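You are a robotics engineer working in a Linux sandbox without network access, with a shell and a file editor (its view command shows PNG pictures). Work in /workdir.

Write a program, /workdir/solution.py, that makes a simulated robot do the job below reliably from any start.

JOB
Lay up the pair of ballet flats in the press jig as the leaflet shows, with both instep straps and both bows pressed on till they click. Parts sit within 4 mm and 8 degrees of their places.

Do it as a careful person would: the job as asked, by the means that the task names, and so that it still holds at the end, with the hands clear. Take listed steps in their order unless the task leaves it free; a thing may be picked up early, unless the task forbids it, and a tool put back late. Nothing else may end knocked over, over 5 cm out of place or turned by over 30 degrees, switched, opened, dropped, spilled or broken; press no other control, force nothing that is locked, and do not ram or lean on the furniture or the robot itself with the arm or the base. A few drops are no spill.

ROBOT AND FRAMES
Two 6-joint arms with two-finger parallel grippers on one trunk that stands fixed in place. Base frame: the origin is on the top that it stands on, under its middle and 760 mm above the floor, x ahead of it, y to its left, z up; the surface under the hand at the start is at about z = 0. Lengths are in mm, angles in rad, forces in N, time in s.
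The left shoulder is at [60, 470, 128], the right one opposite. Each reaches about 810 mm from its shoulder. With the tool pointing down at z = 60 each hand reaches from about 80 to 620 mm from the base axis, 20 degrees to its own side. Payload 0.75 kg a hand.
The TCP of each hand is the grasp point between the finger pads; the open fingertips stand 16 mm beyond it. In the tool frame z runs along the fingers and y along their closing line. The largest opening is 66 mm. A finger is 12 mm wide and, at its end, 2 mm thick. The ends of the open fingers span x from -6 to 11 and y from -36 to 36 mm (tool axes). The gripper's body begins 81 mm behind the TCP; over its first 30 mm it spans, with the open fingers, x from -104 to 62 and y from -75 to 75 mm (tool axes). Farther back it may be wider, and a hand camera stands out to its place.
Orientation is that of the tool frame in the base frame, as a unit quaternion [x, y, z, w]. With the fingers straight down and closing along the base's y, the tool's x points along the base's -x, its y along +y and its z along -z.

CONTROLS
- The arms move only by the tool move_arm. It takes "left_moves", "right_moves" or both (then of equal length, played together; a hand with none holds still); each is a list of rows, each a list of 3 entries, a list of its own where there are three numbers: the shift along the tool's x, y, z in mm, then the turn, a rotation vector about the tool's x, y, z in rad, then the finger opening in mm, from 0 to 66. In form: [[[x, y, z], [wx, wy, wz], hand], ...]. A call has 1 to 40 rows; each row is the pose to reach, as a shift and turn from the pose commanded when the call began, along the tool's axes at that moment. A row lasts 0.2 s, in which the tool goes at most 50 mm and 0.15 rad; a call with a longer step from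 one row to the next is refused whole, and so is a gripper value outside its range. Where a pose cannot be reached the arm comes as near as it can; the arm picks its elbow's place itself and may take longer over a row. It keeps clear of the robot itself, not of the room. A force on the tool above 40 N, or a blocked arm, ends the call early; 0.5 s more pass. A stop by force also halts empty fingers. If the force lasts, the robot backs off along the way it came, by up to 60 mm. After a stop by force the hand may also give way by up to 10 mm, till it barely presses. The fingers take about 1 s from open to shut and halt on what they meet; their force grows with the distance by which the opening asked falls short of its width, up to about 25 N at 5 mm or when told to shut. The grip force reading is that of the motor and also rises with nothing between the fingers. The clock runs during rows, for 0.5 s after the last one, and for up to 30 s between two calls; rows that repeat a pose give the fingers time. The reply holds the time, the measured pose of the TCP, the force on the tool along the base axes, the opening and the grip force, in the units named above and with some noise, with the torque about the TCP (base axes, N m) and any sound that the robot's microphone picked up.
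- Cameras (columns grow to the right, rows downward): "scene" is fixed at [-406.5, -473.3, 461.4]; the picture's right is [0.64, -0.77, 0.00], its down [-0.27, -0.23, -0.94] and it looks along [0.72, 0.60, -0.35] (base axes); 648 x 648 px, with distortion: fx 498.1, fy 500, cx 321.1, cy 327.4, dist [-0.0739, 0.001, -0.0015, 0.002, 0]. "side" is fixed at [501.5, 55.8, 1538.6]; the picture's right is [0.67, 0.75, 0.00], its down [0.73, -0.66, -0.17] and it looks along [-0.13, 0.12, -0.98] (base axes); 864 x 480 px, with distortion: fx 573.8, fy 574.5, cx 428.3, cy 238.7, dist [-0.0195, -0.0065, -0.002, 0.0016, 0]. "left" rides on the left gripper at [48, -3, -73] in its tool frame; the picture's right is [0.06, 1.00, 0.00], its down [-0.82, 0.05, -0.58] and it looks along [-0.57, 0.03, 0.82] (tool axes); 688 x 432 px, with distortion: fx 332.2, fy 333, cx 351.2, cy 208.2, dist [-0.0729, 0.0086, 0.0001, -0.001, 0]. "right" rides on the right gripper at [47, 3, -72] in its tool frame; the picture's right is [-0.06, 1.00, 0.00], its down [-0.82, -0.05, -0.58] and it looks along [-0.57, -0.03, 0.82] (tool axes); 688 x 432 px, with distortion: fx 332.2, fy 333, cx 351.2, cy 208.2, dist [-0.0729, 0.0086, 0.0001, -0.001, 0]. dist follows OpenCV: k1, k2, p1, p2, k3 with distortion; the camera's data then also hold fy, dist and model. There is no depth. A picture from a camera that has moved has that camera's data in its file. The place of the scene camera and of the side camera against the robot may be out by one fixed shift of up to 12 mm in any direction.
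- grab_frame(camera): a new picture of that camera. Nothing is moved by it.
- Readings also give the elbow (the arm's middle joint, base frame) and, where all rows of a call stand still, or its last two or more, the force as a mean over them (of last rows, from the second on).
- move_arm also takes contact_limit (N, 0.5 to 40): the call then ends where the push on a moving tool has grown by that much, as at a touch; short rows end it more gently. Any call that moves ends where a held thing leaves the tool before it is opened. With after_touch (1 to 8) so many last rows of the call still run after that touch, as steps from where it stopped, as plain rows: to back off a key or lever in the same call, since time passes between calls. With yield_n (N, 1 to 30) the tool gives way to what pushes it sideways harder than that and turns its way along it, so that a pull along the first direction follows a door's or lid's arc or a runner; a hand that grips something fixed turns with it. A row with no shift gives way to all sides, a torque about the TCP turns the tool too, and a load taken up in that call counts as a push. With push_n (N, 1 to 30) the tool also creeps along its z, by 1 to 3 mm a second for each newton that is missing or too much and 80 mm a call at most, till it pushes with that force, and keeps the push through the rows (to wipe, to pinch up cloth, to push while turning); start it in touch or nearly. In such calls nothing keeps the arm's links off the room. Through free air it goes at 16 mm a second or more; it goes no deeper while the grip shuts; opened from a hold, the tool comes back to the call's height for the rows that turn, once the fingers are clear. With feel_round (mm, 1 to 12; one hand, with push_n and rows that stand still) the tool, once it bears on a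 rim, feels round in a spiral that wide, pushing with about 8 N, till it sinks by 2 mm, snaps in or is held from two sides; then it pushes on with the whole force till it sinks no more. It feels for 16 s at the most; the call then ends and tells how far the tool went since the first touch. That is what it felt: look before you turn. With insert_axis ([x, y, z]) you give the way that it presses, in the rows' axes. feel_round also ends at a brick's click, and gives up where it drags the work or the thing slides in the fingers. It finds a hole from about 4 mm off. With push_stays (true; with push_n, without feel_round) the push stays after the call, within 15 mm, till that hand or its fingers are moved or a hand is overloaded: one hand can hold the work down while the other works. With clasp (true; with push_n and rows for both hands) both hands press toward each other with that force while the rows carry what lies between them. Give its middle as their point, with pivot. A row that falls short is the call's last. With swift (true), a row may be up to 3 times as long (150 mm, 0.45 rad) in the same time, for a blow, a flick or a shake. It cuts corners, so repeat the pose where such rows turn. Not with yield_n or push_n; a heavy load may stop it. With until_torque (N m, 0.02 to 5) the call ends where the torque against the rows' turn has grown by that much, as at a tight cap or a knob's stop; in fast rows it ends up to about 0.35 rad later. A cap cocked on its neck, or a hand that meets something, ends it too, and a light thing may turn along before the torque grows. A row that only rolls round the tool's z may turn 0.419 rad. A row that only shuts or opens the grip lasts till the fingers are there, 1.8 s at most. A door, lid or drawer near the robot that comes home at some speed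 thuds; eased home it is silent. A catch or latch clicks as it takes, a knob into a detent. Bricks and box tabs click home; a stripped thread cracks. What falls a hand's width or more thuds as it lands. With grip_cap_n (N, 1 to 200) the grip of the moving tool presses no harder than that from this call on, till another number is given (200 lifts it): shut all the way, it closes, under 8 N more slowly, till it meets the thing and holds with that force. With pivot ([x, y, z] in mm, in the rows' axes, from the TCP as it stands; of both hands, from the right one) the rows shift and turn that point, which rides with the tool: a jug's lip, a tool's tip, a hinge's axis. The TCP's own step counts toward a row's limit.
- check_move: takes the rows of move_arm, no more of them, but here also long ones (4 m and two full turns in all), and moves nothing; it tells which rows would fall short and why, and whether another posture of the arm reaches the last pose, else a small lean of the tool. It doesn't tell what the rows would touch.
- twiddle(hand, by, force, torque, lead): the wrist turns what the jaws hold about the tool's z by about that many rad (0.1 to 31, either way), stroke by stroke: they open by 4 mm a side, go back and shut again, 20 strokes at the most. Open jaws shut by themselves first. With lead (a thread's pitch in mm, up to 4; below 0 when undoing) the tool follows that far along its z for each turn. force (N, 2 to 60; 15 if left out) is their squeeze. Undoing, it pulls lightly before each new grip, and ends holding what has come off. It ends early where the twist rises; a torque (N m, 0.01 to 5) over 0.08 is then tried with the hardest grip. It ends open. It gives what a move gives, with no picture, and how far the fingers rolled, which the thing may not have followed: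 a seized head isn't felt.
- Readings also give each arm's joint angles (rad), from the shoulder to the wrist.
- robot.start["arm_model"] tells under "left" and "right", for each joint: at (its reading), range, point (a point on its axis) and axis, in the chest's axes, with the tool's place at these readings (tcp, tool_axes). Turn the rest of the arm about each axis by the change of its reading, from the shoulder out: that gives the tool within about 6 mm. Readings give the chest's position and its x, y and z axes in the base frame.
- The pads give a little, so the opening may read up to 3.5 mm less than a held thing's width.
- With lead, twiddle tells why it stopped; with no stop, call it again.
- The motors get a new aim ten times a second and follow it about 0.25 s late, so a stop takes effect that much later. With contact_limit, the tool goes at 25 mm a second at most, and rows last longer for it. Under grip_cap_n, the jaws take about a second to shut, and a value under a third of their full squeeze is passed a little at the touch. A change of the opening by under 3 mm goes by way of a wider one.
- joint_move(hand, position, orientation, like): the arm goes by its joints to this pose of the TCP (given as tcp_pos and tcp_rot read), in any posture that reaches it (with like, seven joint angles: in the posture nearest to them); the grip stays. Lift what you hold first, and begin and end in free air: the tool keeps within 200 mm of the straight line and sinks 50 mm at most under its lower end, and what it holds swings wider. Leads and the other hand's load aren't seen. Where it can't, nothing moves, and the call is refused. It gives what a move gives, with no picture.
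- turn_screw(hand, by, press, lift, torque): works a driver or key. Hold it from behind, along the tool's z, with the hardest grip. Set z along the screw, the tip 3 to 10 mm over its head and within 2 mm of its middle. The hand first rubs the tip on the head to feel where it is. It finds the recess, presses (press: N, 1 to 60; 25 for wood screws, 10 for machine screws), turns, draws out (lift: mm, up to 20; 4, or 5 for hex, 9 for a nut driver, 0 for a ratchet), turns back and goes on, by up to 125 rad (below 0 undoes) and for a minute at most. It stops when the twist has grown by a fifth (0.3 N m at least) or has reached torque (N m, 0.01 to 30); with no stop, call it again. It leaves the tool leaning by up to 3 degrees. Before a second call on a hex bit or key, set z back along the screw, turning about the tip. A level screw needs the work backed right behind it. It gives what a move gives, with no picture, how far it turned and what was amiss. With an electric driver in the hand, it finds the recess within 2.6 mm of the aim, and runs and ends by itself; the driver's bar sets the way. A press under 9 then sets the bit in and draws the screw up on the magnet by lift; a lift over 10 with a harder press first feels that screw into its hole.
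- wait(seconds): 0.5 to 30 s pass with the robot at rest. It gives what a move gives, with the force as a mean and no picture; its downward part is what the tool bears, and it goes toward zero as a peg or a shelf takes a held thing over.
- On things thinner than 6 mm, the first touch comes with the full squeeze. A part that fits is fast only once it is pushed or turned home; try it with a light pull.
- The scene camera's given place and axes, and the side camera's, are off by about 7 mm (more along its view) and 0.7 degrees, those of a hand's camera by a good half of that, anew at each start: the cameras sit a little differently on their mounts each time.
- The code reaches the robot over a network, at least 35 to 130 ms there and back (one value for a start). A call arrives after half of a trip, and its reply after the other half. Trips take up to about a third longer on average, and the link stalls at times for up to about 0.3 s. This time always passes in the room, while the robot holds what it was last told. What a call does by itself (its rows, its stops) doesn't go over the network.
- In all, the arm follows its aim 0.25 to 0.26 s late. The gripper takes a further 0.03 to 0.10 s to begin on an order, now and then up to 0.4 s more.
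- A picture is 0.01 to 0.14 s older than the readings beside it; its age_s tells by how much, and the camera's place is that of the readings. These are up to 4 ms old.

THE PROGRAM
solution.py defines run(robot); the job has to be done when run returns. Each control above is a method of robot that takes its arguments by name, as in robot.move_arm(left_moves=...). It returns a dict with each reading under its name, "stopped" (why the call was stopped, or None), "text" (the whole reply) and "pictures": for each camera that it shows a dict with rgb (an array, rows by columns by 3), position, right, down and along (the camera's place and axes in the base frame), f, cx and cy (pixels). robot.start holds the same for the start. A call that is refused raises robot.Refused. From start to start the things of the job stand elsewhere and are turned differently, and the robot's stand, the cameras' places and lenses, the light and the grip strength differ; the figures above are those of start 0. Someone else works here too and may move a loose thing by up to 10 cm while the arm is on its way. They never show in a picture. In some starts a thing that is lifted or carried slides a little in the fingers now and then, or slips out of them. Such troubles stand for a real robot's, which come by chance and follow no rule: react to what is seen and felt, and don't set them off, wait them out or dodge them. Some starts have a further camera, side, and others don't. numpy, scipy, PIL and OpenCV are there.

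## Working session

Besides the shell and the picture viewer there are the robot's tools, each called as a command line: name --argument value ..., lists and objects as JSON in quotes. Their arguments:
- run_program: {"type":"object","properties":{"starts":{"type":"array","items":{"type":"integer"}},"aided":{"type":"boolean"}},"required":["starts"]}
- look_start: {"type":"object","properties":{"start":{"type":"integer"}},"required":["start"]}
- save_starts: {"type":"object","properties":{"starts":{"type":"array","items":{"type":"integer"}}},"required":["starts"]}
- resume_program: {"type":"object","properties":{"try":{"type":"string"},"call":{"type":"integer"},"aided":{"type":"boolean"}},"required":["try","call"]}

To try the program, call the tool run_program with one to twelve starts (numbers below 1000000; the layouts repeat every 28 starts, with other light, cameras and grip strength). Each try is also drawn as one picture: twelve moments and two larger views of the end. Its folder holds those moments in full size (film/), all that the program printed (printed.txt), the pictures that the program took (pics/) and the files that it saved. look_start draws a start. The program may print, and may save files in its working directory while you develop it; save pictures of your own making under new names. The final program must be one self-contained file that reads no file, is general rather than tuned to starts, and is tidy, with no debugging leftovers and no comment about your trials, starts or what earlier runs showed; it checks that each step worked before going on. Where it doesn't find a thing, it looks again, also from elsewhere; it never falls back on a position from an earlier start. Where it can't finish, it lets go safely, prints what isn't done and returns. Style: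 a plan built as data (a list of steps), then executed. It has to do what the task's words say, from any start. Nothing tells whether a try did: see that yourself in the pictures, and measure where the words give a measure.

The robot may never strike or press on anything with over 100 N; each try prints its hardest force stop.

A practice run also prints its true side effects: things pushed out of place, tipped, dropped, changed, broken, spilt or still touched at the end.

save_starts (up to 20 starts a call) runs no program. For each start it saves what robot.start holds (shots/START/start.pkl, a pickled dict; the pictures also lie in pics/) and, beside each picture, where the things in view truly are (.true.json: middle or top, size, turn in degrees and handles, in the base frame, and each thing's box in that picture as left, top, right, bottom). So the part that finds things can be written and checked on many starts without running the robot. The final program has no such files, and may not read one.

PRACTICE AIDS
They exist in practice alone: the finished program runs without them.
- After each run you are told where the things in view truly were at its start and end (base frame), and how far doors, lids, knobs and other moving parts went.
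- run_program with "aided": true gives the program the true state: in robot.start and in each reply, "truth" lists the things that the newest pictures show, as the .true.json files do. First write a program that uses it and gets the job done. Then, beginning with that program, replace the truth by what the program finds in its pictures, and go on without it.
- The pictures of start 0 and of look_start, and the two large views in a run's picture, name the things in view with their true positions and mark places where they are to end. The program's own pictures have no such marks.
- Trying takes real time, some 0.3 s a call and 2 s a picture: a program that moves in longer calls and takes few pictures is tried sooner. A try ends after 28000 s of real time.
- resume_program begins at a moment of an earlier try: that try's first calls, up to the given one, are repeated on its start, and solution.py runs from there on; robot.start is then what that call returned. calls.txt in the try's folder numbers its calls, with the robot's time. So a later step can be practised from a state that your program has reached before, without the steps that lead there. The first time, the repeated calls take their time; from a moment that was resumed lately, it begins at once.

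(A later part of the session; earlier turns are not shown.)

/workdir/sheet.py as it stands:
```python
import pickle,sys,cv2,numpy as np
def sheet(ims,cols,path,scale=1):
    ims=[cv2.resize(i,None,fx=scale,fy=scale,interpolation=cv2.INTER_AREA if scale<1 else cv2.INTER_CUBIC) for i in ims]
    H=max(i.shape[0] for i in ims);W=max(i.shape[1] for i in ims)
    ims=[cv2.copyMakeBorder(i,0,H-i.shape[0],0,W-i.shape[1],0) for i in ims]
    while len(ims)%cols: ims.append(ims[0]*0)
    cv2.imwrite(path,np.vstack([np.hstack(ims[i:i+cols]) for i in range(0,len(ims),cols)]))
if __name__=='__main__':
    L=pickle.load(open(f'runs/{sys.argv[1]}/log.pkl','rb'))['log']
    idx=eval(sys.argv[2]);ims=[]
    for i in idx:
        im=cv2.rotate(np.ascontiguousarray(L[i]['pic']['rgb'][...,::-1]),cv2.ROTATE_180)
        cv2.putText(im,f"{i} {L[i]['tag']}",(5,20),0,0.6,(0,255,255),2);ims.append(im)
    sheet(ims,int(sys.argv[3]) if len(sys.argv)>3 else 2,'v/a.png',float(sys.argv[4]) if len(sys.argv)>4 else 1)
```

```bash
cd /workdir; cat src/a_geom.py src/b_colours.py src/c_mesh.py
```

```text
import cv2
import numpy as np
from scipy.interpolate import CubicSpline
from scipy.spatial.transform import Rotation


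# ---------------------------------------------------------------- poses (4 x 4, mm)

def pose(position=(0, 0, 0), rotation=None):
    T = np.eye(4)
    T[:3, 3] = position
    if rotation is not None:
        T[:3, :3] = rotation
    return T


def rot_y(a):
    c, s = np.cos(a), np.sin(a)
    return np.array([[c, 0, s], [0, 1, 0], [-s, 0, c]])


def rot_z(a):
    c, s = np.cos(a), np.sin(a)
    return np.array([[c, -s, 0], [s, c, 0], [0, 0, 1]])


def flat(x, y, z=0.0, yaw=0.0):
    return pose((x, y, z), rot_z(yaw))


def inv(T):
    return pose(-T[:3, :3].T @ T[:3, 3], T[:3, :3].T)


def carry(T, points):
    return np.asarray(points, float) @ T[:3, :3].T + T[:3, 3]


def step_pose(step):
    """The pose that a shift and a rotation vector stand for."""
    return pose(step[:3], cv2.Rodrigues(np.array(step[3:6], float))[0])


def pose_step(T):
    return np.r_[T[:3, 3], Rotation.from_matrix(T[:3, :3]).as_rotvec()]


def skew(v):
    return np.array([[0, -v[2], v[1]], [v[2], 0, -v[0]], [-v[1], v[0], 0]])


def adjoint(T):
    """Rewrites a small step in the frame T as a step in T's parent frame."""
    R = T[:3, :3]
    return np.block([[R, skew(T[:3, 3]) @ R], [np.zeros((3, 3)), R]])


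def heading(T):
    return np.arctan2(T[1, 0], T[0, 0])


def lean(T):
    return np.arccos(np.clip(T[2, 2], -1, 1))


def wrap(a):
    return (a + np.pi) % (2 * np.pi) - np.pi


def unit(v):
    return v / np.maximum(np.linalg.norm(v, axis=-1, keepdims=True), 1e-9)


# ---------------------------------------------------------------- materials

# red and blue against green (logarithms), their spread, and the logarithm of the brightness against the bench
MATERIALS = {
    "bench": (0.00, 0.00, 0.10, 0.0),
    "plate": (0.00, 0.09, 0.10, -0.1),
    "rubber": (-0.07, 0.08, 0.10, -0.8),
    "finger": (0.02, 0.04, 0.12, -1.6),
    "heel": (0.45, -0.27, 0.10, -0.9),
    "sole": (0.24, -0.35, 0.09, -0.2),
    "pocket": (0.25, -0.37, 0.11, -0.55),
    "wood": (0.26, -0.32, 0.09, -0.25),
    "steel": (-0.04, 0.10, 0.14, -0.45),
    "cushion": (-0.46, -0.25, 0.12, -0.3),
    "insole": (0.08, -0.11, 0.07, 0.1),
    "window": (0.25, -0.33, 0.16, -0.5),
    "gel": (-0.80, 0.43, 0.16, -0.35),
    "pink": (0.85, 0.28, 0.14, -0.45),
    "lining": (0.25, -0.12, 0.16, -0.6),
    "piping": (0.16, 0.05, 0.14, 0.15),
    "gold": (0.26, -1.00, 0.20, -0.5),
    "ribbon": (0.03, 0.05, 0.08, 0.1),
}
MATERIAL_NUMBER = {name: number for number, name in enumerate(MATERIALS)}
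MATERIAL_TABLE = np.array(list(MATERIALS.values()))


# ---------------------------------------------------------------- meshes

class Mesh:
    """Triangles of one material (and another on their backs), with the edges between them."""

    def __init__(self, points, faces, material, back=None, marks=True):
        self.points, self.faces = np.asarray(points, float), np.asarray(faces)
        self.material, self.back, self.marks = material, back or material, marks
        shared = {}
        for index, (a, b, c) in enumerate(self.faces):
            for i, j, third in ((a, b, c), (b, c, a), (c, a, b)):
                shared.setdefault((min(i, j), max(i, j)), []).append((index, third))
        self.edges = np.array(list(shared))
        self.edge_faces = np.array([[s[0][0], s[-1][0]] for s in shared.values()])
        self.edge_third = np.array([s[0][1] for s in shared.values()])


def ring(outline, z):
    return np.c_[outline, np.broadcast_to(z, len(outline))]


def loft(rings, material, caps=(True, True), **options):
    """The surface through a row of closed rings that run anticlockwise, from the bottom up."""
    n, points, faces = len(rings[0]), list(np.vstack(rings)), []
    for k in range(len(rings) - 1):
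        for i in range(n):
            a, b = k * n + i, k * n + (i + 1) % n
            faces += [(a, b, b + n), (a, b + n, a + n)]
    for wanted, k, order in zip(caps, (0, len(rings) - 1), (-1, 1)):
        if wanted:
            points.append(rings[k].mean(0))
            faces += [(k * n + i, k * n + (i + 1) % n, len(points) - 1)[::order] for i in range(n)]
    return Mesh(points, faces, material, **options)


def grown(outline, by):
    along = unit(unit(np.roll(outline, -1, 0) - outline) + unit(outline - np.roll(outline, 1, 0)))
    return outline + by * np.c_[along[:, 1], -along[:, 0]]


def slab(outline, bottom, top, material, bevel=0.0, **options):
    rings = [ring(outline, bottom), ring(outline, top - bevel)]
    if bevel:
        rings.append(ring(grown(outline, -bevel), top))
    return loft(rings, material, **options)


def patch(outline, z, material):
    """A flat patch that stands for the shaded mouth of a pocket or hole."""
    return loft([ring(outline, z + 0.05)], material, caps=(False, True))


def rounded(length, width, radius, x=0.0, y=0.0, steps=3):
    corners = []
    for k, (sx, sy) in enumerate(((1, 1), (-1, 1), (-1, -1), (1, -1))):
        a = (k + np.linspace(0, 1, steps)) * np.pi / 2
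        corners.append(np.c_[x + sx * (length / 2 - radius) + radius * np.cos(a),
                             y + sy * (width / 2 - radius) + radius * np.sin(a)])
    return np.vstack(corners)


def circle(radius, x=0.0, y=0.0, steps=12):
    a = np.arange(steps) * 2 * np.pi / steps
    return np.c_[x + radius * np.cos(a), y + radius * np.sin(a)]


def d_shape(length, width, radius, x=0.0, y=0.0):
    """A heel's outline: square in front, half round behind."""
    a = np.linspace(np.pi / 2, 3 * np.pi / 2, 17)
    back = np.c_[x - length / 2 + width / 2 * (1 + np.cos(a)), y + width / 2 * np.sin(a)]
    box = rounded(length, width, radius, x, y, 4)
    return np.vstack([box[:4], back, box[-4:]])


def smooth(knots, between=2):
    knots = np.asarray(knots, float)
    curve = CubicSpline(np.arange(len(knots) + 1), np.vstack([knots, knots[:1]]), bc_type="periodic")
    return curve(np.arange(len(knots) * between) / between)


def mirrored(mesh):
    return Mesh(mesh.points * [1, -1, 1], mesh.faces[:, ::-1], mesh.material, mesh.back, mesh.marks)
```

```bash
cd /workdir; cat src/d_kinematics.py src/e_picture.py
```

```text
# ---------------------------------------------------------------- the arms' geometry

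HANDS = ("left", "right")
SIDE = {"left": 1, "right": -1}
UPPER_ARM = np.array([59.55, 0.0, 300.0])
FOREARM, WRIST_TO_TCP = 300.0, 199.75
JOINT_LOW = np.array([-3.0, -1.75, 0.42, -2.9, 0.3, -2.95])
JOINT_HIGH = np.array([3.0, 1.17, 2.85, 2.9, 2.14, 2.95])
TOOL_DOWN = np.diag([-1.0, 1.0, -1.0])


def shoulder(hand):
    return np.array([60.0, 470.0 * SIDE[hand], 128.0])


def linkage(hand, q):
    """The tool's pose, and a point on each joint's axis with that axis."""
    sign = -SIDE[hand]
    waist = rot_z(sign * q[0])
    upper = waist @ rot_y(q[1])
    fore = upper @ rot_y(q[2])
    rolled = fore @ rot_z(sign * q[3])
    bent = rolled @ rot_y(q[4])
    base = shoulder(hand)
    elbow = base + upper @ UPPER_ARM
    wrist = elbow + fore[:, 2] * FOREARM
    axes = np.array([sign * waist[:, 2], waist[:, 1], waist[:, 1], sign * fore[:, 2], rolled[:, 1], sign * bent[:, 2]])
    tool = pose(wrist + bent[:, 2] * WRIST_TO_TCP, bent @ rot_z(sign * q[5]))
    return tool, np.array([base, base, elbow, wrist, wrist, wrist]), axes


def forward(hand, q):
    return linkage(hand, q)[0]


def jacobian(hand, q):
    """The tool's step, in its own frame, for a turn of each joint."""
    tool, points, axes = linkage(hand, q)
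    R = tool[:3, :3]
    return np.vstack([(np.cross(axes, tool[:3, 3] - points) @ R).T, (axes @ R).T])


def inverse(hand, T):
    """The joint angles, elbow up, for a pose of the tool; None where it lies too far."""
    sign = -SIDE[hand]
    wrist = T[:3, 3] - T[:3, 2] * WRIST_TO_TCP - shoulder(hand)
    bearing, out = np.arctan2(wrist[1], wrist[0]), np.hypot(wrist[0], wrist[1])
    length, crank = np.linalg.norm(UPPER_ARM), np.arctan2(UPPER_ARM[0], UPPER_ARM[2])
    cosine = (wrist @ wrist - length ** 2 - FOREARM ** 2) / (2 * length * FOREARM)
    if abs(cosine) > 1:
        return None
    bend = np.arccos(cosine)
    lift = np.arctan2(out, wrist[2]) - np.arctan2(FOREARM * np.sin(bend), length + FOREARM * cosine) - crank
    M = (rot_z(bearing) @ rot_y(lift + bend + crank)).T @ T[:3, :3]
    return np.array([sign * bearing, lift, bend + crank, sign * np.arctan2(M[1, 2], M[0, 2]),
                     np.arccos(np.clip(M[2, 2], -1, 1)), sign * np.arctan2(M[2, 1], -M[2, 0])])


def joint_room(q):
    """The least angle by which the joints stay inside their ranges."""
    return -1.0 if q is None else min((q - JOINT_LOW).min(), (JOINT_HIGH - q).min())


# ---------------------------------------------------------------- pictures and their edges

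class Picture:
    """A camera's picture, balanced so that the bench is a plain grey."""

    def __init__(self, data, bench_colour=None):
        self.matrix = np.array([[data["f"], 0, data["cx"]], [0, data.get("fy", data["f"]), data["cy"]], [0, 0, 1]])
        self.dist = np.array(data.get("dist", np.zeros(5)), float)
        self.focal = data["f"]
        axes = Rotation.from_matrix(np.array([data["right"], data["down"], data["along"]]).T)
        self.given_pose = pose(data["position"], axes.as_matrix())
        rgb = np.asarray(data["rgb"], np.float32)
        self.size = np.array(rgb.shape[1::-1])
        self.bench_colour = self.find_bench_colour(rgb) if bench_colour is None else bench_colour
        self.rgb = rgb * (self.bench_colour.mean() / self.bench_colour).astype(np.float32)

    @staticmethod
    def find_bench_colour(rgb):
        pixels = rgb[:rgb.shape[0] * 2 // 3:4, ::4].reshape(-1, 3)
        tints = tint(pixels)
        plain = (np.abs(tints) < 0.22).all(1) & (pixels.min(1) > 70) & (pixels.max(1) < 250)
        return np.median(pixels[plain], 0) if plain.sum() > 50 else np.ones(3)

    def pixels(self, points):
        """Where points, given in the camera's frame, show."""
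        xy = points[..., :2] / np.maximum(points[..., 2:], 1e-3)
        x, y = np.moveaxis(np.clip(xy, -1.6, 1.6), -1, 0)
        k1, k2, p1, p2, k3 = self.dist
        r2 = x * x + y * y
        radial = 1 + r2 * (k1 + r2 * (k2 + r2 * k3))
        u = x * radial + 2 * p1 * x * y + p2 * (r2 + 2 * x * x)
        v = y * radial + p1 * (r2 + 2 * y * y) + 2 * p2 * x * y
        return np.stack([u, v], -1) * np.diag(self.matrix)[:2] + self.matrix[:2, 2]

    def rays(self, pixels):
        xy = cv2.undistortPoints(np.asarray(pixels, float).reshape(-1, 1, 2), self.matrix, self.dist)[:, 0]
        return np.c_[xy, np.ones(len(xy))]

    def shows(self, points, border=4):
        uv = self.pixels(points)
        return (points[..., 2] > 0) & (uv > border).all(-1) & (uv < self.size - 1 - border).all(-1)

    def colours(self, points):
        uv = self.pixels(points).astype(np.float32)
        return cv2.remap(self.rgb, uv[..., 0], uv[..., 1], cv2.INTER_LINEAR, borderMode=cv2.BORDER_REPLICATE)


def tint(rgb):
    """Red and blue against green, as logarithms: nearly the same in light and shade."""
    return np.log((rgb[..., ::2] + 8) / (rgb[..., 1:2] + 8))


def likeness(tints, materials):
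    """From 0 to 1: how well tints fit the materials with these numbers."""
    centre, spread = MATERIAL_TABLE[materials, :2], MATERIAL_TABLE[materials, 2:3]
    hue = unit(centre)
    off = tints - centre
    along = (off * hue).sum(-1, keepdims=True)
    looser = spread + 0.3 * np.linalg.norm(centre, axis=-1, keepdims=True)
    return np.exp(-0.5 * ((((off - along * hue) / spread) ** 2).sum(-1) + ((along / looser) ** 2)[..., 0]))


class View:
    """What a camera should see of some bodies, each given as (name, meshes, pose in the camera's frame)."""

    def __init__(self, picture, bodies):
        self.picture, self.pieces = picture, []
        for name, meshes, T in bodies:
            for mesh in meshes:
                points = carry(T, mesh.points)
                if (points[:, 2] > 10).any():
                    self.pieces.append((name, mesh, points))

    def cast(self, rays):
        """The depth and the material that each ray meets first."""
        depth, material = np.full(len(rays), np.inf), np.full(len(rays), MATERIAL_NUMBER["bench"])
        for _, mesh, points in self.pieces:
            xy = points[:, :2] / np.maximum(points[:, 2:], 1e-3)
            near = np.flatnonzero(((rays[:, :2] >= xy.min(0)) & (rays[:, :2] <= xy.max(0))).all(1))
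            if not len(near):
                continue
            a, b, c = points[mesh.faces].transpose(1, 0, 2)
            sides = np.stack([np.cross(a, b), np.cross(b, c), np.cross(c, a)])
            volume = (sides[0] * c).sum(1)
            shares = rays[near].astype(np.float32) @ (sides * np.sign(volume)[:, None]).transpose(0, 2, 1).astype(np.float32)
            reach = np.where(shares.min(0) >= 0, np.abs(volume) / np.maximum(shares.sum(0), 1e-9), np.inf)
            face = reach.argmin(1)
            reach = reach[np.arange(len(near)), face]
            first = reach < depth[near]
            depth[near[first]] = reach[first]
            material[near[first]] = np.where(volume[face[first]] < 0, MATERIAL_NUMBER[mesh.material], MATERIAL_NUMBER[mesh.back])
        return depth, material

    def marks(self, wanted, spacing=5.0):
        """Points on the outlines of the wanted bodies that are in sight, with the materials on their two sides."""
        rows = []
        for piece, (name, mesh, points) in enumerate(self.pieces):
            if name not in wanted or not mesh.marks:
                continue
            a, b, c = points[mesh.faces].transpose(1, 0, 2)
            facing = ((np.cross(a, b) * c).sum(1) < 0)[mesh.edge_faces]
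            outline = (facing[:, 0] != facing[:, 1]) | (mesh.edge_faces[:, 0] == mesh.edge_faces[:, 1])
            edges = np.flatnonzero(outline & (points[mesh.edges][..., 2] > 10).all(1))
            ends = points[mesh.edges[edges]]
            lengths = np.linalg.norm(np.diff(ends[..., :2] / ends[..., 2:], axis=1)[:, 0], axis=1) * self.picture.focal
            total = np.r_[0, np.cumsum(np.minimum(lengths, 600))]
            stations = np.arange(spacing / 2, total[-1], spacing)
            k = np.searchsorted(total, stations, side="right") - 1
            share = (stations - total[k]) / np.diff(total)[k]
            rows.append(np.c_[ends[k, 0] + share[:, None] * (ends[k, 1] - ends[k, 0]), unit(ends[k, 1] - ends[k, 0]),
                              points[mesh.edge_third[edges[k]]], np.full(len(k), piece), edges[k], share])
        rows = np.vstack(rows + [np.zeros((0, 12))])
        rows = rows[self.picture.shows(rows[:, :3])]
        points, tangents = rows[:, :3], rows[:, 3:6]
        outward = np.cross(points, tangents)
        flip = np.where((outward * rows[:, 6:9]).sum(1) > 0, -1, 1)[:, None]
        rays = points / points[:, 2:]
        aside = np.c_[unit((outward * flip)[:, :2]), np.zeros(len(rays))] / self.picture.focal
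        depth, material = self.cast(np.vstack([rays + aside * k for k in (-0.05, -1.5, 1.5, -5, 5)]))
        depth, material = depth.reshape(5, -1), material.reshape(5, -1)
        own = np.array([self.pieces[int(p)][0] for p in rows[:, 9]], object)
        finger = np.array([str(name).endswith("finger") for name in own], bool)
        keep = (depth[0] > points[:, 2] - 2.0) & (material[1] != material[2])
        keep &= finger | (material != MATERIAL_NUMBER["finger"]).all(0)
        return {"body": own[keep], "point": points[keep], "tangent": (tangents * flip)[keep],
                "inner": material[1, keep], "outer": material[2, keep], "source": rows[keep, 9:]}


def edge_strength(picture, points, tangents, inner, outer, reach):
    """How much each pixel across the marks looks like their edge; also the marks' rays and normals."""
    rays = points / points[:, 2:]
    normals = np.c_[unit(np.cross(points, tangents)[:, :2]), np.zeros(len(rays))]
    along = np.c_[-normals[:, 1], normals[:, 0], normals[:, 2]] / picture.focal
    across = np.arange(-reach - 3, reach + 4)[None, :, None] / picture.focal
    line = rays[:, None] + normals[:, None] * across
    profile = sum(picture.colours(line + along[:, None] * k) for k in (-1.2, 0, 1.2)) / 3
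    slope = (profile[:, 2:] - profile[:, :-2]) / 2
    size = np.linalg.norm(slope, axis=2)
    before, after = profile[:, 1:-5], profile[:, 5:-1]
    fit = (0.15 + likeness(tint(before), inner[:, None])) * (0.4 + likeness(tint(after), outer[:, None])) / 1.61
    expected = MATERIAL_TABLE[outer, 3] - MATERIAL_TABLE[inner, 3]
    brighter = np.sign(slope[:, 2:-2].sum(2))
    fit *= np.where((np.abs(expected) > 0.3)[:, None] & (brighter != np.sign(expected)[:, None]), 0.15, 1.0)
    low, middle, high = size[:, 1:-3], size[:, 2:-2], size[:, 3:-1]
    fit *= (middle >= low) & (middle > high) & picture.shows(line[:, 3:-3], 2)
    offsets = np.arange(-reach, reach + 1) + 0.5 * (low - high) / np.minimum(low - 2 * middle + high, -1e-6)
    return fit * middle / (middle + 12) * (middle > 2.5), offsets, rays, normals


def find_edges(picture, points, tangents, inner, outer, reach):
    """For each mark the likeliest edge within reach pixels: its ray, its normal and a weight from 0 to 1."""
    strength, offsets, rays, normals = edge_strength(picture, points, tangents, inner, outer, reach)
    best = (strength * np.exp(-0.5 * (np.arange(-reach, reach + 1) / (0.8 * reach)) ** 2)).argmax(1)
    index = np.arange(len(best))
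    weight = np.clip(strength[index, best] / 0.35, 0, 1)
    shift = np.where(weight > 0, offsets[index, best], 0)
    return rays + normals * shift[:, None] / picture.focal, normals, weight


def misfit(picture, points, rays, normals):
    """How many pixels the points lie off the edges found, and how that changes with a step of the points."""
    off = ((points / points[:, 2:] - rays) * normals).sum(1) * picture.focal
    pull = np.c_[normals[:, :2], -(normals[:, :2] * points[:, :2]).sum(1) / points[:, 2]] * picture.focal / points[:, 2:]
    return off, np.c_[pull, np.cross(points, pull)]
```

```bash
cd /workdir; cat pm.py; cat lib.py; cat exp_common.py
```

```text
from lib import *
P0=dict(
 plate=np.array([222.,190,8,0]), # L W H x
 pad=np.array([125.,55,16,22,52.]), # L W top x y
 rim=np.array([52.,48,3,-74,52,3,12.]), # L W r x y thick top
 heel=np.array([50.,46,2,8]),
 peg=np.array([-7.,10,3]),
 lastoff=np.zeros(22),
 sole=np.array([3.5,14,1.2,9.5,3.0]), # grow, height, inner grow, floor
 holes=np.array([-76.5,-59.5,3.4]),
 slot=np.array([56.,14,-19,0]),
 bed=np.array([44.,36,3,39,0]),
 insole=np.array([3.,31,25,4,-66]),
 shank=np.array([54.,12,2.5]),
 cushion=np.array([42.,34,4,4,0.8]),
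 gel=np.array([29.,23,5,6,1.2]),
 tray=np.array([180.,128,5,0,0]),
 strap=np.array([12.,26.5,14,30,2,2.4]), # width, half span, straight, top, thick, exponent
 stud=np.array([3.3,5.5]),
 wing=np.array([4.,3,17,8.5,19,6.5,0,10,1.5,2]),
 knot=np.array([5.,4.2,10]),
 top=np.zeros((22,2)), mid=np.zeros((22,2)),
 ledge=np.array([-13.,14,27.5,-27.5,17.5,21]),
 button=np.array([48.,-2.,28,5.5]),
 piping=np.array([1.2]),
 upscale=np.array([0.]),
)
LAST=np.array([[95,-7.5],[92.5,2],[84,13],[70,22],[55,27],[38,29.5],[20,28],[-5,24.5],[-40,23],[-70,22.7],[-86.5,17.5],[-95,0],
               [-86.5,-17.5],[-70,-22.5],[-40,-21.5],[-15,-21.3],[5,-24.5],[25,-30],[46,-33.5],[64,-32],[80,-26],[91.5,-16.5]],float)
TOP=np.array([[35,-1,28],[34.5,3,28],[32,8.5,28],[27,13.5,28],[20,17,28.5],[10,19.5,29],[-4,20.5,30],[-20,20.5,32],[-45,20.5,36],[-71,20,41],[-86,15,43.3],[-94,0,44],
              [-86,-15,43.3],[-71,-20,41],[-45,-19.5,36],[-25,-19,32.5],[-8,-19.5,30],[6,-20,29],[18,-19,28.5],[27,-15.5,28],[32,-10.5,28],[34.5,-5,28]],float)
def normals(k):
    return grown(k,1)-k
def last(P): return LAST+normals(LAST)*P['lastoff'][:,None]
def upper_knots(P):
    b=ring(grown(last(P),P['upscale'][0]),0)
    t=TOP+np.c_[normals(TOP[:,:2])*P['top'][:,:1],P['top'][:,1]]
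    m=np.c_[b[:,:2],t[:,2]*0.65]; m[:,:2]+=normals(LAST)*P['mid'][:,:1]; m[:,2]+=P['mid'][:,1]
    return b,m,t
def build(kind,P):
    if kind[0]=='-': return [mirrored(m) for m in build(kind[1:],P)]
    if kind=='jig':
        L,W,H,x=P['plate']; out=[slab(rounded(L,W,1,x,0,2),0,H,'plate',0.8)]
        for s in (1,-1):
            l,w,t,x,y=P['pad']; out.append(slab(rounded(l,w,1.5,x,s*y,2),H,t,'rubber',0.8))
            l,w,r,x,y,th,t=P['rim']; o=d_shape(l,w,r,x,s*y); g=grown(o,th)
            out.append(loft([ring(o,H),ring(g,H),ring(g,t),ring(o,t),ring(o,H)][1:],'rubber',caps=(False,False)))
        return out
    if kind=='heel':
        l,w,r,h=P['heel']; return [slab(d_shape(l,w,r),0,h,'heel',0.4)]
    if kind=='sole':
        o=smooth(last(P)); g,h,gi,fl,gb=P['sole']
        out=[loft([ring(grown(o,gb),0),ring(grown(o,g),2),ring(grown(o,g),h),ring(grown(o,gi),h),ring(grown(o,gi),fl)],'sole')]
        a,b,r=P['holes']; out+=[patch(circle(r,x),fl,'pocket') for x in (a,b)]
        l,w,x,y=P['slot']; out.append(patch(rounded(l,w,1,x,y,2),fl,'pocket'))
        l,w,r,x,y=P['bed']; out.append(patch(rounded(l,w,r,x,y),fl,'pocket'))
        return out
    if kind=='insole':
        h,l,w,r,x=P['insole']; return [slab(smooth(last(P)),0,h,'insole'),patch(rounded(l,w,r,x),h,'window')]
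    if kind=='shank':
        l,w,h=P['shank']; return [slab(rounded(l,w,0.5,steps=2),0,h,'steel')]
    if kind in('cushion','gel'):
        l,w,r,h,b=P[kind]; return [slab(rounded(l,w,r,steps=4),0,h,kind,b)]
    if kind=='tray':
        l,w,h,x,y=P['tray']; return [slab(rounded(l,w,0.5,x,y,2),0,h,'wood')]
    if kind=='strap':
        w,hs,st,top,th,e=P['strap']; a=np.linspace(0,np.pi,15)
        arch=np.c_[hs*np.sign(np.cos(a))*np.abs(np.cos(a))**(2/e),st+(top-st)*np.abs(np.sin(a))**(2/e)]
        arch=np.vstack([[hs,0],arch,[-hs,0]]); t=unit(np.gradient(arch,axis=0)); inner=arch+th*np.c_[-t[:,1],t[:,0]]
        rings=[np.array([[w/2,*i],[w/2,*o],[-w/2,*o],[-w/2,*i]]) for o,i in zip(arch,inner)]
        r,z=P['stud']; c=circle(1)
        return [loft(rings,'pink'),loft([np.c_[c[:,1]*k,np.full(12,y),z+c[:,0]*k] for k,y in((r,hs),(r*0.7,hs+1.3))],'gold')]
    if kind=='bow':
        y0,x0,y1,x1,y2,x2,zb,zt,dz,dz0=P['wing']; out=[]
        rings=[]
        for y,x,d in((y0,x0,dz0),(y1,x1,0),(y2,x2,dz)):
            b=min(1.5,x/2); rings.append(np.array([[a,y,z] for a,z in((x,zt-d-b),(x,zb+d+b),(x-b,zb+d),(b-x,zb+d),(-x,zb+d+b),(-x,zt-d-b),(b-x,zt-d),(x-b,zt-d))]))
        w=loft(rings,'ribbon'); rx,ry,h=P['knot']
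        k=loft([ring(circle(1)*[rx*s,ry*s],z*h) for s,z in((0.7,0),(1,0.2),(1,0.8),(0.7,1))],'gold')
        return [w,mirrored(w),k]
    if kind=='upper':
        b,m,t=[smooth(k) for k in upper_knots(P)]
        rings=[(1-s)**2*b+2*s*(1-s)*m+s*s*t for s in np.linspace(0,1,6)]
        out=[loft(rings,'pink',caps=(False,False),back='lining')]
        r=P['piping'][0]
        out.append(loft([ring(grown(t[:,:2],r*np.cos(a)),t[:,2]+r*np.sin(a)) for a in np.arange(7)*np.pi/3-np.pi/2],'piping',caps=(False,False)))
        x,l,ya,yb,z0,z1=P['ledge']
        out+=[slab(rounded(l,7,0.5,x,y,2),z0,z1,'gold') for y in(ya-3.5,yb+3.5)]
        x,y,z,r=P['button']; out.append(slab(circle(r,x,y),z-3,z,'gold'))
        return out
import glob,pickle,sys,time,os
_src=''.join(open(f).read() for f in sorted(glob.glob('/workdir/src/*.py')))
exec(compile(_src,'/workdir/_all.py','exec'))
open('/workdir/_all.py','w').write(_src)
np.set_printoptions(precision=2,suppress=True,linewidth=200)
from sheet import sheet

import pickle
np.set_printoptions(precision=1,suppress=True,linewidth=200)
class X:
    def __init__(s,robot,h):
        s.robot=robot;s.h=h;s.r=robot.start;s.cmd=s.q();s.w=66;s.log=[];s.pics=[]
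    def q(s): return np.delete(np.array(s.r[s.h+'_joint angles']),2)
    def note(s,tag,qs=None):
        s.log.append(dict(tag=tag,cmd=s.cmd.copy(),q=s.q(),rows=qs,r={k:v for k,v in s.r.items() if k not in('pictures',)}))
        extra=[l for l in s.r['text'].split('\n') if not l.startswith(('left_','right_','chest','clock','left joints','right joints'))]
        if extra or s.r['stopped']: print(tag,s.r['stopped'],extra)
    def jm(s,T):
        q=inverse(s.h,T)
        s.r=s.robot.joint_move(hand=s.h,position=T[:3,3].tolist(),orientation=Rotation.from_matrix(T[:3,:3]).as_quat().tolist(),like=np.insert(q,2,0).tolist());s.cmd=q;s.note('jm')
    def send(s,qs,tag='',w=None,**kw):
        if w is not None: s.w=w
        Ti=inv(forward(s.h,s.cmd));st=[pose_step(Ti@forward(s.h,q)) for q in qs]
        s.r=s.robot.move_arm(**{s.h+'_moves':[[a[:3].tolist(),a[3:].tolist(),float(s.w)] for a in st]},**kw);s.cmd=qs[-1].copy();s.note(tag,qs)
    def wait(s,t,tag='wait'): s.r=s.robot.wait(seconds=t);s.note(tag)
    def look(s,tag=''):
        r=s.robot.grab_frame(camera=s.h);s.pics.append(dict(cam=s.h,tag=tag,pic=r['pictures'][s.h],truth=r.get('truth'),read={k:v for k,v in s.r.items() if k not in('pictures','truth')}))
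def down(x,y,z,yaw=0,tilt=0): return pose((x,y,z),rot_z(yaw)@rot_y(-tilt)@TOOL_DOWN)
```

```bash
cd /workdir; cat fitdev.py fing.py devlib.py sheet.py exp1.py; cat cal2.py
```

```text
from pm import *
import copy
def load(run):
    L=pickle.load(open(f'runs/{run}/log.pkl','rb'))['log']
    masks={}
    for h in('left','right'):
        ims=[e['pic']['rgb'].max(2) for e in L if e['cam']==h]
        if ims: masks[h]=cv2.dilate((np.percentile(np.array(ims),80,axis=0)<85).astype(np.uint8),np.ones((13,13)))
    bc={h:np.median([Picture(e['pic']).bench_colour for e in L if e['cam']==h],0) for h in masks}
    for e in L: e['P']=Picture(e['pic'],bc[e['cam']]); e['mask']=masks[e['cam']]; e['T']=e['P'].given_pose.copy()
    return L
def scene(truth):
    S={}
    for t in truth:
        n=t['name'];k={'low heel':'heel','steel shank':'shank','forefoot cushion':'cushion','gel heel pad':'gel','instep strap':'strap','white bow':'bow'}.get(n)
        if k is None: k=('-' if n.startswith('right') else '')+n.split()[-1]
        T=flat(t['centre'][0],t['centre'][1],t['foot_top_z'][0],np.radians(t['yaw']+90))
        if k.lstrip('-') in('sole','insole','upper'): T=T@flat(0,-2 if k[0]=='-' else 2)
        S[k+str(len(S))]=[k,T]
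    return S
def draw(e,S,P,marks=None,scale=2,crop=None):
    pic=e['P'];im=cv2.resize(np.ascontiguousarray(e['pic']['rgb'][...,::-1]),None,fx=scale,fy=scale,interpolation=cv2.INTER_CUBIC)
    Ti=inv(e['T']);m=View(pic,[(n,build(k,P),Ti@T) for n,(k,T) in S.items()]).marks(set(S),3)
    uv=(pic.pixels(m['point'])+0.5)*scale-0.5
    for u in uv: cv2.circle(im,(int(u[0]*8),int(u[1]*8)),6,(0,255,0),-1,cv2.LINE_AA,3)
    if crop is not None:
        c=pic.pixels(carry(Ti,S[crop[0]][1][:3,3]+[0,0,8]))*scale; im=cv2.getRectSubPix(im,crop[1],(float(c[0]),float(c[1])))
    return cv2.rotate(im,cv2.ROTATE_180)
def unmasked(e,m):
    uv=e['P'].pixels(m['point']).round().astype(int);k=(e['mask'][uv[:,1],uv[:,0]]==0)&(m['point'][:,2]<420)
    return {a:b[k] for a,b in m.items()}
def coarse(e,S,meshes,R=45):
    pic=e['P'];Ti=inv(e['T']);m=unmasked(e,View(pic,[(n,meshes[k],Ti@T) for n,(k,T) in S.items()]).marks(set(S)))
    if len(m['point'])<10: return
    st,off,rays,nr=edge_strength(pic,m['point'],m['tangent'],m['inner'],m['outer'],R)
    from scipy.ndimage import maximum_filter1d,gaussian_filter1d
    st=gaussian_filter1d(maximum_filter1d(st,5,axis=1),1.5,axis=1)
    _,J=misfit(pic,m['point'],rays,nr)
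    rng=np.random.default_rng(0);best=np.zeros(6);sig=np.array([4,4,4,.03,.03,.03])
    for it in range(6):
        c=best+rng.normal(size=(1500,6))*sig*0.6**it;c[0]=best
        k=np.clip(np.round(c@J.T).astype(int)+R,0,2*R);sc=st[np.arange(len(J)),k].sum(1)-((c/sig)**2).sum(1)*0.1
        best=c[sc.argmax()]
    e['T']=inv(step_pose(best)@Ti)
def adjust(L,S,P,free,reach,freeobj=(),prior=None,csig=(30,0.1),damp=None,verbose=True):
    meshes={k:build(k,P) for k,_ in S.values()}
    keys=[(k,i) for k in free for i in range(P[k].size) if not (isinstance(free,dict) and free[k] is not None and i not in free[k])]
    dV={}
    for j,(k,i) in enumerate(keys):
        Q=copy.deepcopy(P);Q[k].flat[i]+=0.05
        for kind in meshes:
            if kind[0]=='-' and kind[1:] in meshes: continue
            if not DEP[kind.lstrip('-')]&{k}: continue
            for mi,(a,b) in enumerate(zip(meshes[kind],build(kind,Q))):
                d=(b.points-a.points)/0.05
                if np.abs(d).max()>1e-6:
                    dV.setdefault(id(a),[]).append((j,d))
                    if '-'+kind in meshes: dV.setdefault(id(meshes['-'+kind][mi]),[]).append((j,d*[1,-1,1]))
    names=list(S);n0=len(keys);n1=n0+3*len(names);N=n1+6*len(L);H=np.zeros((N,N));g=np.zeros(N);stats={}
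    for ii,e in enumerate(L):
        pic=e['P'];Ti=inv(e['T']);v=View(pic,[(n,meshes[k],Ti@T) for n,(k,T) in S.items()]);m=unmasked(e,v.marks(set(S),4))
        sl=slice(n1+6*ii,n1+6*ii+6)
        W=np.diag(1/np.repeat(csig,3)**2.);r0=pose_step(Ti@e.get('T0',pic.given_pose));H[sl,sl]+=W;g[sl]+=W@r0
        if len(m['point'])==0: continue
        rays,nr,w=find_edges(pic,m['point'],m['tangent'],m['inner'],m['outer'],reach)
        off,Jc=misfit(pic,m['point'],rays,nr);w=w/(1+(off/max(0.7,reach/4))**2)
        J=np.zeros((len(off),n1+6));J[:,n1:]=Jc
        for p in np.unique(m['source'][:,0]).astype(int):
            k=m['source'][:,0]==p;name,mesh,_=v.pieces[p];Tco=Ti@S[name][1]
            o=names.index(name);J[k,n0+3*o:n0+3*o+3]=(Jc[k]@adjoint(Tco))[:,[0,1,5]]
            ed=mesh.edges[m['source'][k,1].astype(int)];sh=m['source'][k,2:3];pull=Jc[k,:3]@Tco[:3,:3]
            for j,d in dV.get(id(mesh),[]): J[k,j]=((d[ed[:,0]]*(1-sh)+d[ed[:,1]]*sh)*pull).sum(1)
            stats.setdefault((S[name][0].lstrip('-'),mesh.material),[]).append(np.c_[off[k],w[k]])
        idx=np.r_[np.arange(n1),np.arange(sl.start,sl.stop)]
        H[np.ix_(idx,idx)]+=J.T@(J*w[:,None]);g[idx]+=J.T@(w*off)
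        e['n']=w.sum();e['info']=Jc.T@(Jc*w[:,None])
    for j,(k,i) in enumerate(keys):
        H[j,j]+=0.1+0.3;g[j]+=0.1*(P[k].flat[i]-P0[k].flat[i])
    for k,lam in (('top',3.),('mid',1.),('lastoff',1.)):
        if k in free:
            base=[j for j,(kk,_) in enumerate(keys) if kk==k];c=P[k].size//22
            Dm=np.kron(np.roll(np.eye(22),1,0)+np.roll(np.eye(22),-1,0)-2*np.eye(22),np.eye(c));A=lam*Dm.T@Dm
            H[np.ix_(base,base)]+=A;g[base]+=A@P[k].ravel()
    for o,n in enumerate(names):
        sl=slice(n0+3*o,n0+3*o+3);s=np.array([20,20,.2]) if n in freeobj else np.array([.06,.3 if S[n][0].lstrip('-') in('sole','insole','upper') else .06,.001])
        W=np.diag(1/s**2);H[sl,sl]+=W;g[sl]+=W@pose_step(inv(prior[n][1])@S[n][1])[[0,1,5]]
    x=-np.linalg.solve(H,g)
    for j,(k,i) in enumerate(keys): P[k].flat[i]+=x[j]
    for o,n in enumerate(names): a=x[n0+3*o:n0+3*o+3];S[n][1]=S[n][1]@flat(a[0],a[1],0,a[2])
    for ii,e in enumerate(L): e['T']=inv(step_pose(x[n1+6*ii:n1+6*ii+6])@inv(e['T']))
    if verbose:
        print(reach,' '.join(f"{k[0]}/{k[1]}:{np.median(np.abs(a[a[:,1]>0,0])) if (a[:,1]>0).any() else 9:.2f}({a[:,1].mean():.2f})" for k,a in ((k,np.vstack(a)) for k,a in stats.items())))
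DEP=dict(jig={'plate','pad','rim'},heel={'heel'},sole={'lastoff','sole','holes','slot','bed'},insole={'lastoff','insole'},shank={'shank'},cushion={'cushion'},gel={'gel'},tray={'tray'},strap={'strap','stud'},bow={'wing','knot'},upper={'lastoff','top','mid','ledge','button','piping','upscale'})
from lib import *
from scipy.optimize import least_squares
np.set_printoptions(precision=2)
D={}
for run in('007_start27','007_start26'):
    for e in pickle.load(open(f'runs/{run}/log.pkl','rb'))['log']:
        h=e['cam'];e['P']=Picture(e['pic']);e['w']={'rest':66}.get(e['tag']) or float(e['tag'][1:]);e['w']=e['read'][h+'_gripper_width']
        if e['w']>5: D.setdefault((run[-2:],h),[]).append(e)
keys=list(D)
MM={'left':[47.68,-2.94,-72.85,-0.4912,-0.462,1.4589],'right':[47.70,2.80,-73.58,-0.4697,-0.4987,1.5753]}
M0={k:step_pose(np.array(MM[k[1]])) for k in keys}
M0['27','left']=step_pose(np.array([41.543, -4.839, -74.4402, -0.4903, -0.4627, 1.458]));M0['27','right']=step_pose(np.array([45.6525, 4.7182, -77.7819, -0.4797, -0.499, 1.574]))
F0=np.array([[-23.2,4.9,-50],[-2.5,-.3,15.5],[7,-.3,16.5],[16,23,-29]])
def marks(F,w):
    P=[];T=[]
    for s,f in zip((1,-1),F):
        f=(f+[0,w/2,0])*[1,s,1]
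        for a,b,t in((0,1,np.linspace(.1,.97,30)),(1,2,np.linspace(.15,.85,8)),(2,3,np.linspace(.03,.75,24))):
            P.append(f[a]+t[:,None]*(f[b]-f[a]));T.append(np.tile(unit(f[b]-f[a])*s,(len(t),1)))
    return np.vstack(P),np.vstack(T)
def unpack(x):
    F=np.array([F0+x[:12].reshape(4,3),F0+x[:12].reshape(4,3)+x[12:24].reshape(4,3)])
    return F,{k:M0[k]@step_pose(x[24+6*i:30+6*i]*[1,1,1,.001,.001,.001]) for i,k in enumerate(keys)}
x=np.zeros(24+6*len(keys))
sig=np.r_[[3,3,.01,3,3,3,3,3,3,3,3,.01],[float(sys.argv[1])]*12,*[[.3,.3,.3,3,3,3] if k[0]=='27' else [4,4,4,8,8,8] for k in keys]]
for reach in(40,25,12,6,3,3):
    F,M=unpack(x);obs=[]
    for k in keys:
        Mi=inv(M[k])
        for e in D[k]:
            p,t=marks(F,e['w']);p=carry(Mi,p);t=t@Mi[:3,:3].T
            for flip in(-1,):
                rays,nr,w=find_edges(e['P'],p,t*flip,np.full(len(p),MATERIAL_NUMBER['finger']),np.full(len(p),0),reach)
            obs.append((k,e,rays,nr,w))
    def f(x):
        F,M=unpack(x)
        return np.concatenate([misfit(e['P'],carry(inv(M[k]),marks(F,e['w'])[0]),rays,nr)[0]*np.sqrt(w) for k,e,rays,nr,w in obs]+[x/sig])
    r=least_squares(f,x,loss='soft_l1',f_scale=max(.5,reach/6));x=r.x
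    w=np.concatenate([o[4] for o in obs]);print(reach,'w',w.mean(),'mad',np.median(np.abs(r.fun[:len(w)][w>.5])))
F,M=unpack(x);print(F);print(x[24:].reshape(-1,6))
for k in keys: print(k,pose_step(M[k]).round(3))
ims=[]
for k,i in((keys[0],1),(keys[0],4),(keys[3],1),(keys[3],5)):
    e=D[k][i];im=np.ascontiguousarray(e['pic']['rgb'][...,::-1])
    for u in e['P'].pixels(carry(inv(M[k]),marks(F,e['w'])[0])): cv2.circle(im,(int(u[0]*8),int(u[1]*8)),8,(0,255,0),-1,cv2.LINE_AA,3)
    ims.append(cv2.rotate(im,cv2.ROTATE_180))
sheet(ims,2,'v/a.png',1.2)
import numpy as np, time, pickle, os, sys
from scipy.spatial.transform import Rotation as Rot
import cv2
np.set_printoptions(precision=1,suppress=True,linewidth=200)
D = Rot.from_quat([0,1,0,0])
JI=[0,1,3,4,5,6]
def ori(yaw=0, tilt=0, roll=0):
    return Rot.from_euler('z', yaw, degrees=True)*Rot.from_euler('y', -tilt, degrees=True)*Rot.from_euler('x', roll, degrees=True)*D
def Rz(a): c,s=np.cos(a),np.sin(a); return np.array([[c,-s,0],[s,c,0],[0,0,1]])
def Ry(a): c,s=np.cos(a),np.sin(a); return np.array([[c,0,s],[0,1,0],[-s,0,c]])
SG={'left':-1,'right':1}
def fk(h,q):
    g=SG[h]; R=Rz(g*q[0])@Ry(q[1]); p=np.array([60,-470*g,128.])+R@[60,0,300]
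    R=R@Ry(q[2]); p=p+R[:,2]*300
    R=R@Rz(g*q[3])@Ry(q[4])@Rz(g*q[5])
    return p+R[:,2]*200,R
def ik(h,p,R):
    g=SG[h]; w=p-R[:,2]*200-[60,-470*g,128.]
    a=np.arctan2(w[1],w[0]); r=np.hypot(w[0],w[1]); d=np.hypot(r,w[2]); L=np.hypot(60,300); b=np.arctan2(60,300)
    c=(d*d-L*L-300**2)/(2*L*300)
    if abs(c)>1: return None
    e=np.arccos(c); q2=np.arctan2(r,w[2])-np.arctan2(300*np.sin(e),L+300*np.cos(e))-b; q3=e+b
    M=(Rz(a)@Ry(q2+q3)).T@R
    return np.array([g*a,q2,q3,g*np.arctan2(M[1,2],M[0,2]),np.arccos(np.clip(M[2,2],-1,1)),g*np.arctan2(M[2,1],-M[2,0])])
CAM = {'left':(np.array([48,-3,-73.]),np.array([-0.57,0.03,0.82])),'right':(np.array([47,3,-72.]),np.array([-0.57,-0.03,0.82]))}
class Dev:
    def __init__(s, robot):
        s.robot=robot; s.r=robot.start; s.log=[]; s.moves=[]
        s.cmd = {h: (np.array(robot.start[h+'_tcp_pos']), Rot.from_quat(robot.start[h+'_tcp_rot'])) for h in ('left','right')}
        s.w={h:66 for h in s.cmd}; s.quiet=False
    def pose(s,h): return np.array(s.r[h+'_tcp_pos']), Rot.from_quat(s.r[h+'_tcp_rot'])
    def note(s,h,kind):
        r=s.r; p,R=s.cmd[h]; pm,Rm=s.pose(h)
        s.moves.append((h,np.array(p,float),R.as_quat(),{k:v for k,v in r.items() if k not in('pictures','truth')},kind))
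        extra=[l for l in r['text'].split('\n') if not l.startswith(('left_','right_','chest','clock','left joints','right joints'))]
        if not s.quiet or extra: print(f"{r['clock']:.1f} {kind} {h} cmd {np.round(p,1)} err {np.round(pm-p,1)} rot {np.round(np.degrees((Rm*R.inv()).as_rotvec()),1)} F {r[h+'_wrist_force']} w {r[h+'_gripper_width']} g {r[h+'_gripper_force']}", r['stopped'] or '', *extra)
        return r
    def ok(s,h,p,R):
        q=ik(h,np.array(p,float),R.as_matrix())
        return q is not None and q[1]<1.2 and 0.3<q[2]<3.05 and q[4]<2.17 and abs(q[5])<3.0 and abs(q[0])<3
    def go(s, h, p, R, w=None, step=40, hold=1, **kw):
        if not s.ok(h,p,R): print('unreachable',p); return None
        if w is None: w=s.w[h]
        s.w[h]=w
        p0, R0 = s.cmd[h]
        d = R0.inv().apply(np.array(p)-p0); rv = (R0.inv()*R).as_rotvec()
        n = int(max(np.linalg.norm(d)/step, np.linalg.norm(rv)/0.14))+1
        rows = [[list(d*(i+1)/n), list(rv*(i+1)/n), w] for i in range(n)]
        rows += [rows[-1]]*hold
        s.r = s.robot.move_arm(**{h+'_moves': rows}, **kw)
        s.cmd[h] = (np.array(p,float), R)
        return s.note(h,'go')
    def jm(s,h,p,R):
        if not s.ok(h,p,R): print('unreachable',p); return None
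        q=ik(h,np.array(p,float),R.as_matrix())
        s.r=s.robot.joint_move(hand=h,position=[float(x) for x in p],orientation=list(R.as_quat()),like=list(np.insert(q,2,0)))
        s.cmd[h] = (np.array(p,float), R)
        return s.note(h,'jm')
    def wait(s,h,t):
        s.r=s.robot.wait(seconds=t); return s.note(h,'wait')
    def look(s,c,tag=''):
        r = s.robot.grab_frame(camera=c)
        e=dict(cam=c,tag=tag,pic=r['pictures'][c],truth=r.get('truth'),read={k:v for k,v in s.r.items() if k not in('pictures','truth')})
        s.log.append(e); return e
    def view(s,h,target,dist,yaw,tilt,tag='',off=12,jm=False):
        R=ori(yaw,tilt); c,a=CAM[h]
        ray=Rot.from_euler('y',off,degrees=True).apply(a/np.linalg.norm(a))
        p=np.array(target)-R.apply(c+ray*dist)
        if (s.jm if jm else s.go)(h,p,R): return s.look(h,tag)
    def save(s):
        pickle.dump(dict(log=s.log,moves=s.moves,start={k:v for k,v in s.robot.start.items() if k!='pictures'}),open('log.pkl','wb'))
import pickle,sys,cv2,numpy as np
def sheet(ims,cols,path,scale=1):
    ims=[cv2.resize(i,None,fx=scale,fy=scale,interpolation=cv2.INTER_AREA if scale<1 else cv2.INTER_CUBIC) for i in ims]
    H=max(i.shape[0] for i in ims);W=max(i.shape[1] for i in ims)
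    ims=[cv2.copyMakeBorder(i,0,H-i.shape[0],0,W-i.shape[1],0) for i in ims]
    while len(ims)%cols: ims.append(ims[0]*0)
    cv2.imwrite(path,np.vstack([np.hstack(ims[i:i+cols]) for i in range(0,len(ims),cols)]))
if __name__=='__main__':
    L=pickle.load(open(f'runs/{sys.argv[1]}/log.pkl','rb'))['log']
    idx=eval(sys.argv[2]);ims=[]
    for i in idx:
        im=cv2.rotate(np.ascontiguousarray(L[i]['pic']['rgb'][...,::-1]),cv2.ROTATE_180)
        cv2.putText(im,f"{i} {L[i]['tag']}",(5,20),0,0.6,(0,255,255),2);ims.append(im)
    sheet(ims,int(sys.argv[3]) if len(sys.argv)>3 else 2,'v/a.png',float(sys.argv[4]) if len(sys.argv)>4 else 1)
def run(robot):
    rng=np.random.default_rng(0)
    A=X(robot,'left');B=X(robot,'right')
    B.jm(down(280,-400,200))
    A.jm(down(250,300,220))
    A.jm(down(300,52,90));q0=A.cmd.copy()
    u=np.array([1,-1.5,-1,1,1,1])/1000
    def jm(q,tag): A.jm(forward('left',q));A.log[-1]['tag']=tag
    for k,a in (('A',30),('B',15)):
        for i in range(10):
            q=q0+rng.uniform(-3,3,6)/1000
            jm(q+u*a,'up');jm(q,k)
    for i in range(1,17): jm(q-u*1.5*i,'js')
    q=A.cmd.copy()
    for i in range(1,17): A.send([q-u*1.5*i],'ms')
    for i in range(5): A.send([A.cmd]*5,'still')
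    A.send([A.cmd],'shut',w=0)
    A.jm(down(340,60,60))
    for z in list(range(46,6,-3))+list(range(10,50,4)):
        jm(inverse('left',down(340,60,z)),'press')
    pickle.dump(dict(log=A.pics+B.pics,moves=A.log+B.log,start=robot.start),open('log.pkl','wb'))
from cal import *
C=pickle.load(open('cal27.pkl','rb'))
LG=pickle.load(open('runs/006_start27/log.pkl','rb'))
def chain(h,q):
    g=dl.SG[h];S=np.array([60,-470*g,128.])
    R1=dl.Rz(g*q[0]);R2=R1@dl.Ry(q[1]);E=S+R2@[60,0,300];R3=R2@dl.Ry(q[2]);W=E+R3[:,2]*300;R4=R3@dl.Rz(g*q[3]);R5=R4@dl.Ry(q[4]);R6=R5@dl.Rz(g*q[5])
    ax=np.array([[0,0,g],R1[:,1],R1[:,1],g*R3[:,2],R4[:,1],g*R5[:,2]]);pt=np.array([S,S,E,W,W,W])
    return ax,pt,R6,E,W,S
def grav(h,q):
    ax,pt,R,E,W,S=chain(h,q)
    ms=[(0.8,(S+E)/2,2),(0.7,(E+W)/2,4),(0.7,W+R[:,2]*90,6),(0.1,W+R@[60,0,120],6)]
    t=np.zeros(6)
    for m,c,n in ms:
        for j in range(n if n>2 else 2): t[j]+=ax[j]@np.cross((c-pt[j])/1000,[0,0,-9.81*m])
    return t
for h in('left','right'):
    E=[e for e in C if e['h']==h]
    M=step_pose(np.median([pose_step(inv(tool(e['read'],h))@e['given']) for e in E],0))
    prev=None
    for e in E:
        Tr=e['given']@inv(M);e['q']=dl.ik(h,Tr[:3,3],Tr[:3,:3]);e['qr']=np.array(e['read'][h+'_joint angles'])[dl.JI];e['g']=grav(h,e['q'])
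        e['dir']=np.zeros(6) if prev is None else np.sign(e['q']-prev);prev=e['q']
        cov=np.linalg.inv(e['info']+np.eye(6)*1e-4)*1.0+np.diag([.25,.25,.25,.002,.002,.002])**2
        e['W']=np.linalg.cholesky(np.linalg.inv(cov)).T;e['sd']=np.sqrt(np.diag(cov))
    E=[e for e in E if e['sd'][:3].max()<1.0]
    print(h,len(E),'q vs reading',np.std([e['q']-e['qr'] for e in E],0)*1000)
    def model(x,e,use):
        dq=x[:6]/1000
        if 'sag' in use: dq=dq+x[12:18]/1000*e['g']
        if 'lash' in use: dq=dq+x[18:24]/1000*e['dir']
        if 'glash' in use: dq=dq+x[30:36]/1000*np.tanh(e['g']/0.05)
        if 'scale' in use: dq=dq+x[36:42]/1000*(e['q']-[.7,.2,1.6,0,1.3,0])
        B=step_pose(x[24:30]*[1,1,1,.001,.001,.001]) if 'base' in use else np.eye(4)
        return B@fkT(h,e['q']+dq)@M@step_pose(x[6:12]*[1,1,1,.001,.001,.001])
    for use in ([],['sag'],['lash'],['glash'],['base'],['scale'],['sag','lash'],['sag','lash','base','glash','scale']):
        f=lambda x:np.concatenate([e['W']@pose_step(inv(e['T'])@model(x,e,use)) for e in E]+[x/np.r_[[60]*6,[4]*3,[10]*3,[20]*6,[10]*6,[5]*6,[10]*6,[10]*6]])
        r=least_squares(f,np.zeros(42),loss='soft_l1');x=r.x
        res=np.array([np.r_[(model(x,e,use)@inv(M))[:3,3]-(e['T']@inv(M))[:3,3],np.degrees(pose_step(inv(e['T'])@model(x,e,use))[3:])] for e in E])
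        print(use,'cost %.0f'%r.cost,'rms',res.std(0),'mad',np.median(np.abs(res),0));print('   off',x[:6].round(),'mount',x[6:12].round(1),*[(k,x[s:s+6].round(1)) for k,s in (('sag',12),('lash',18),('base',24),('glash',30),('scale',36)) if k in use])
```

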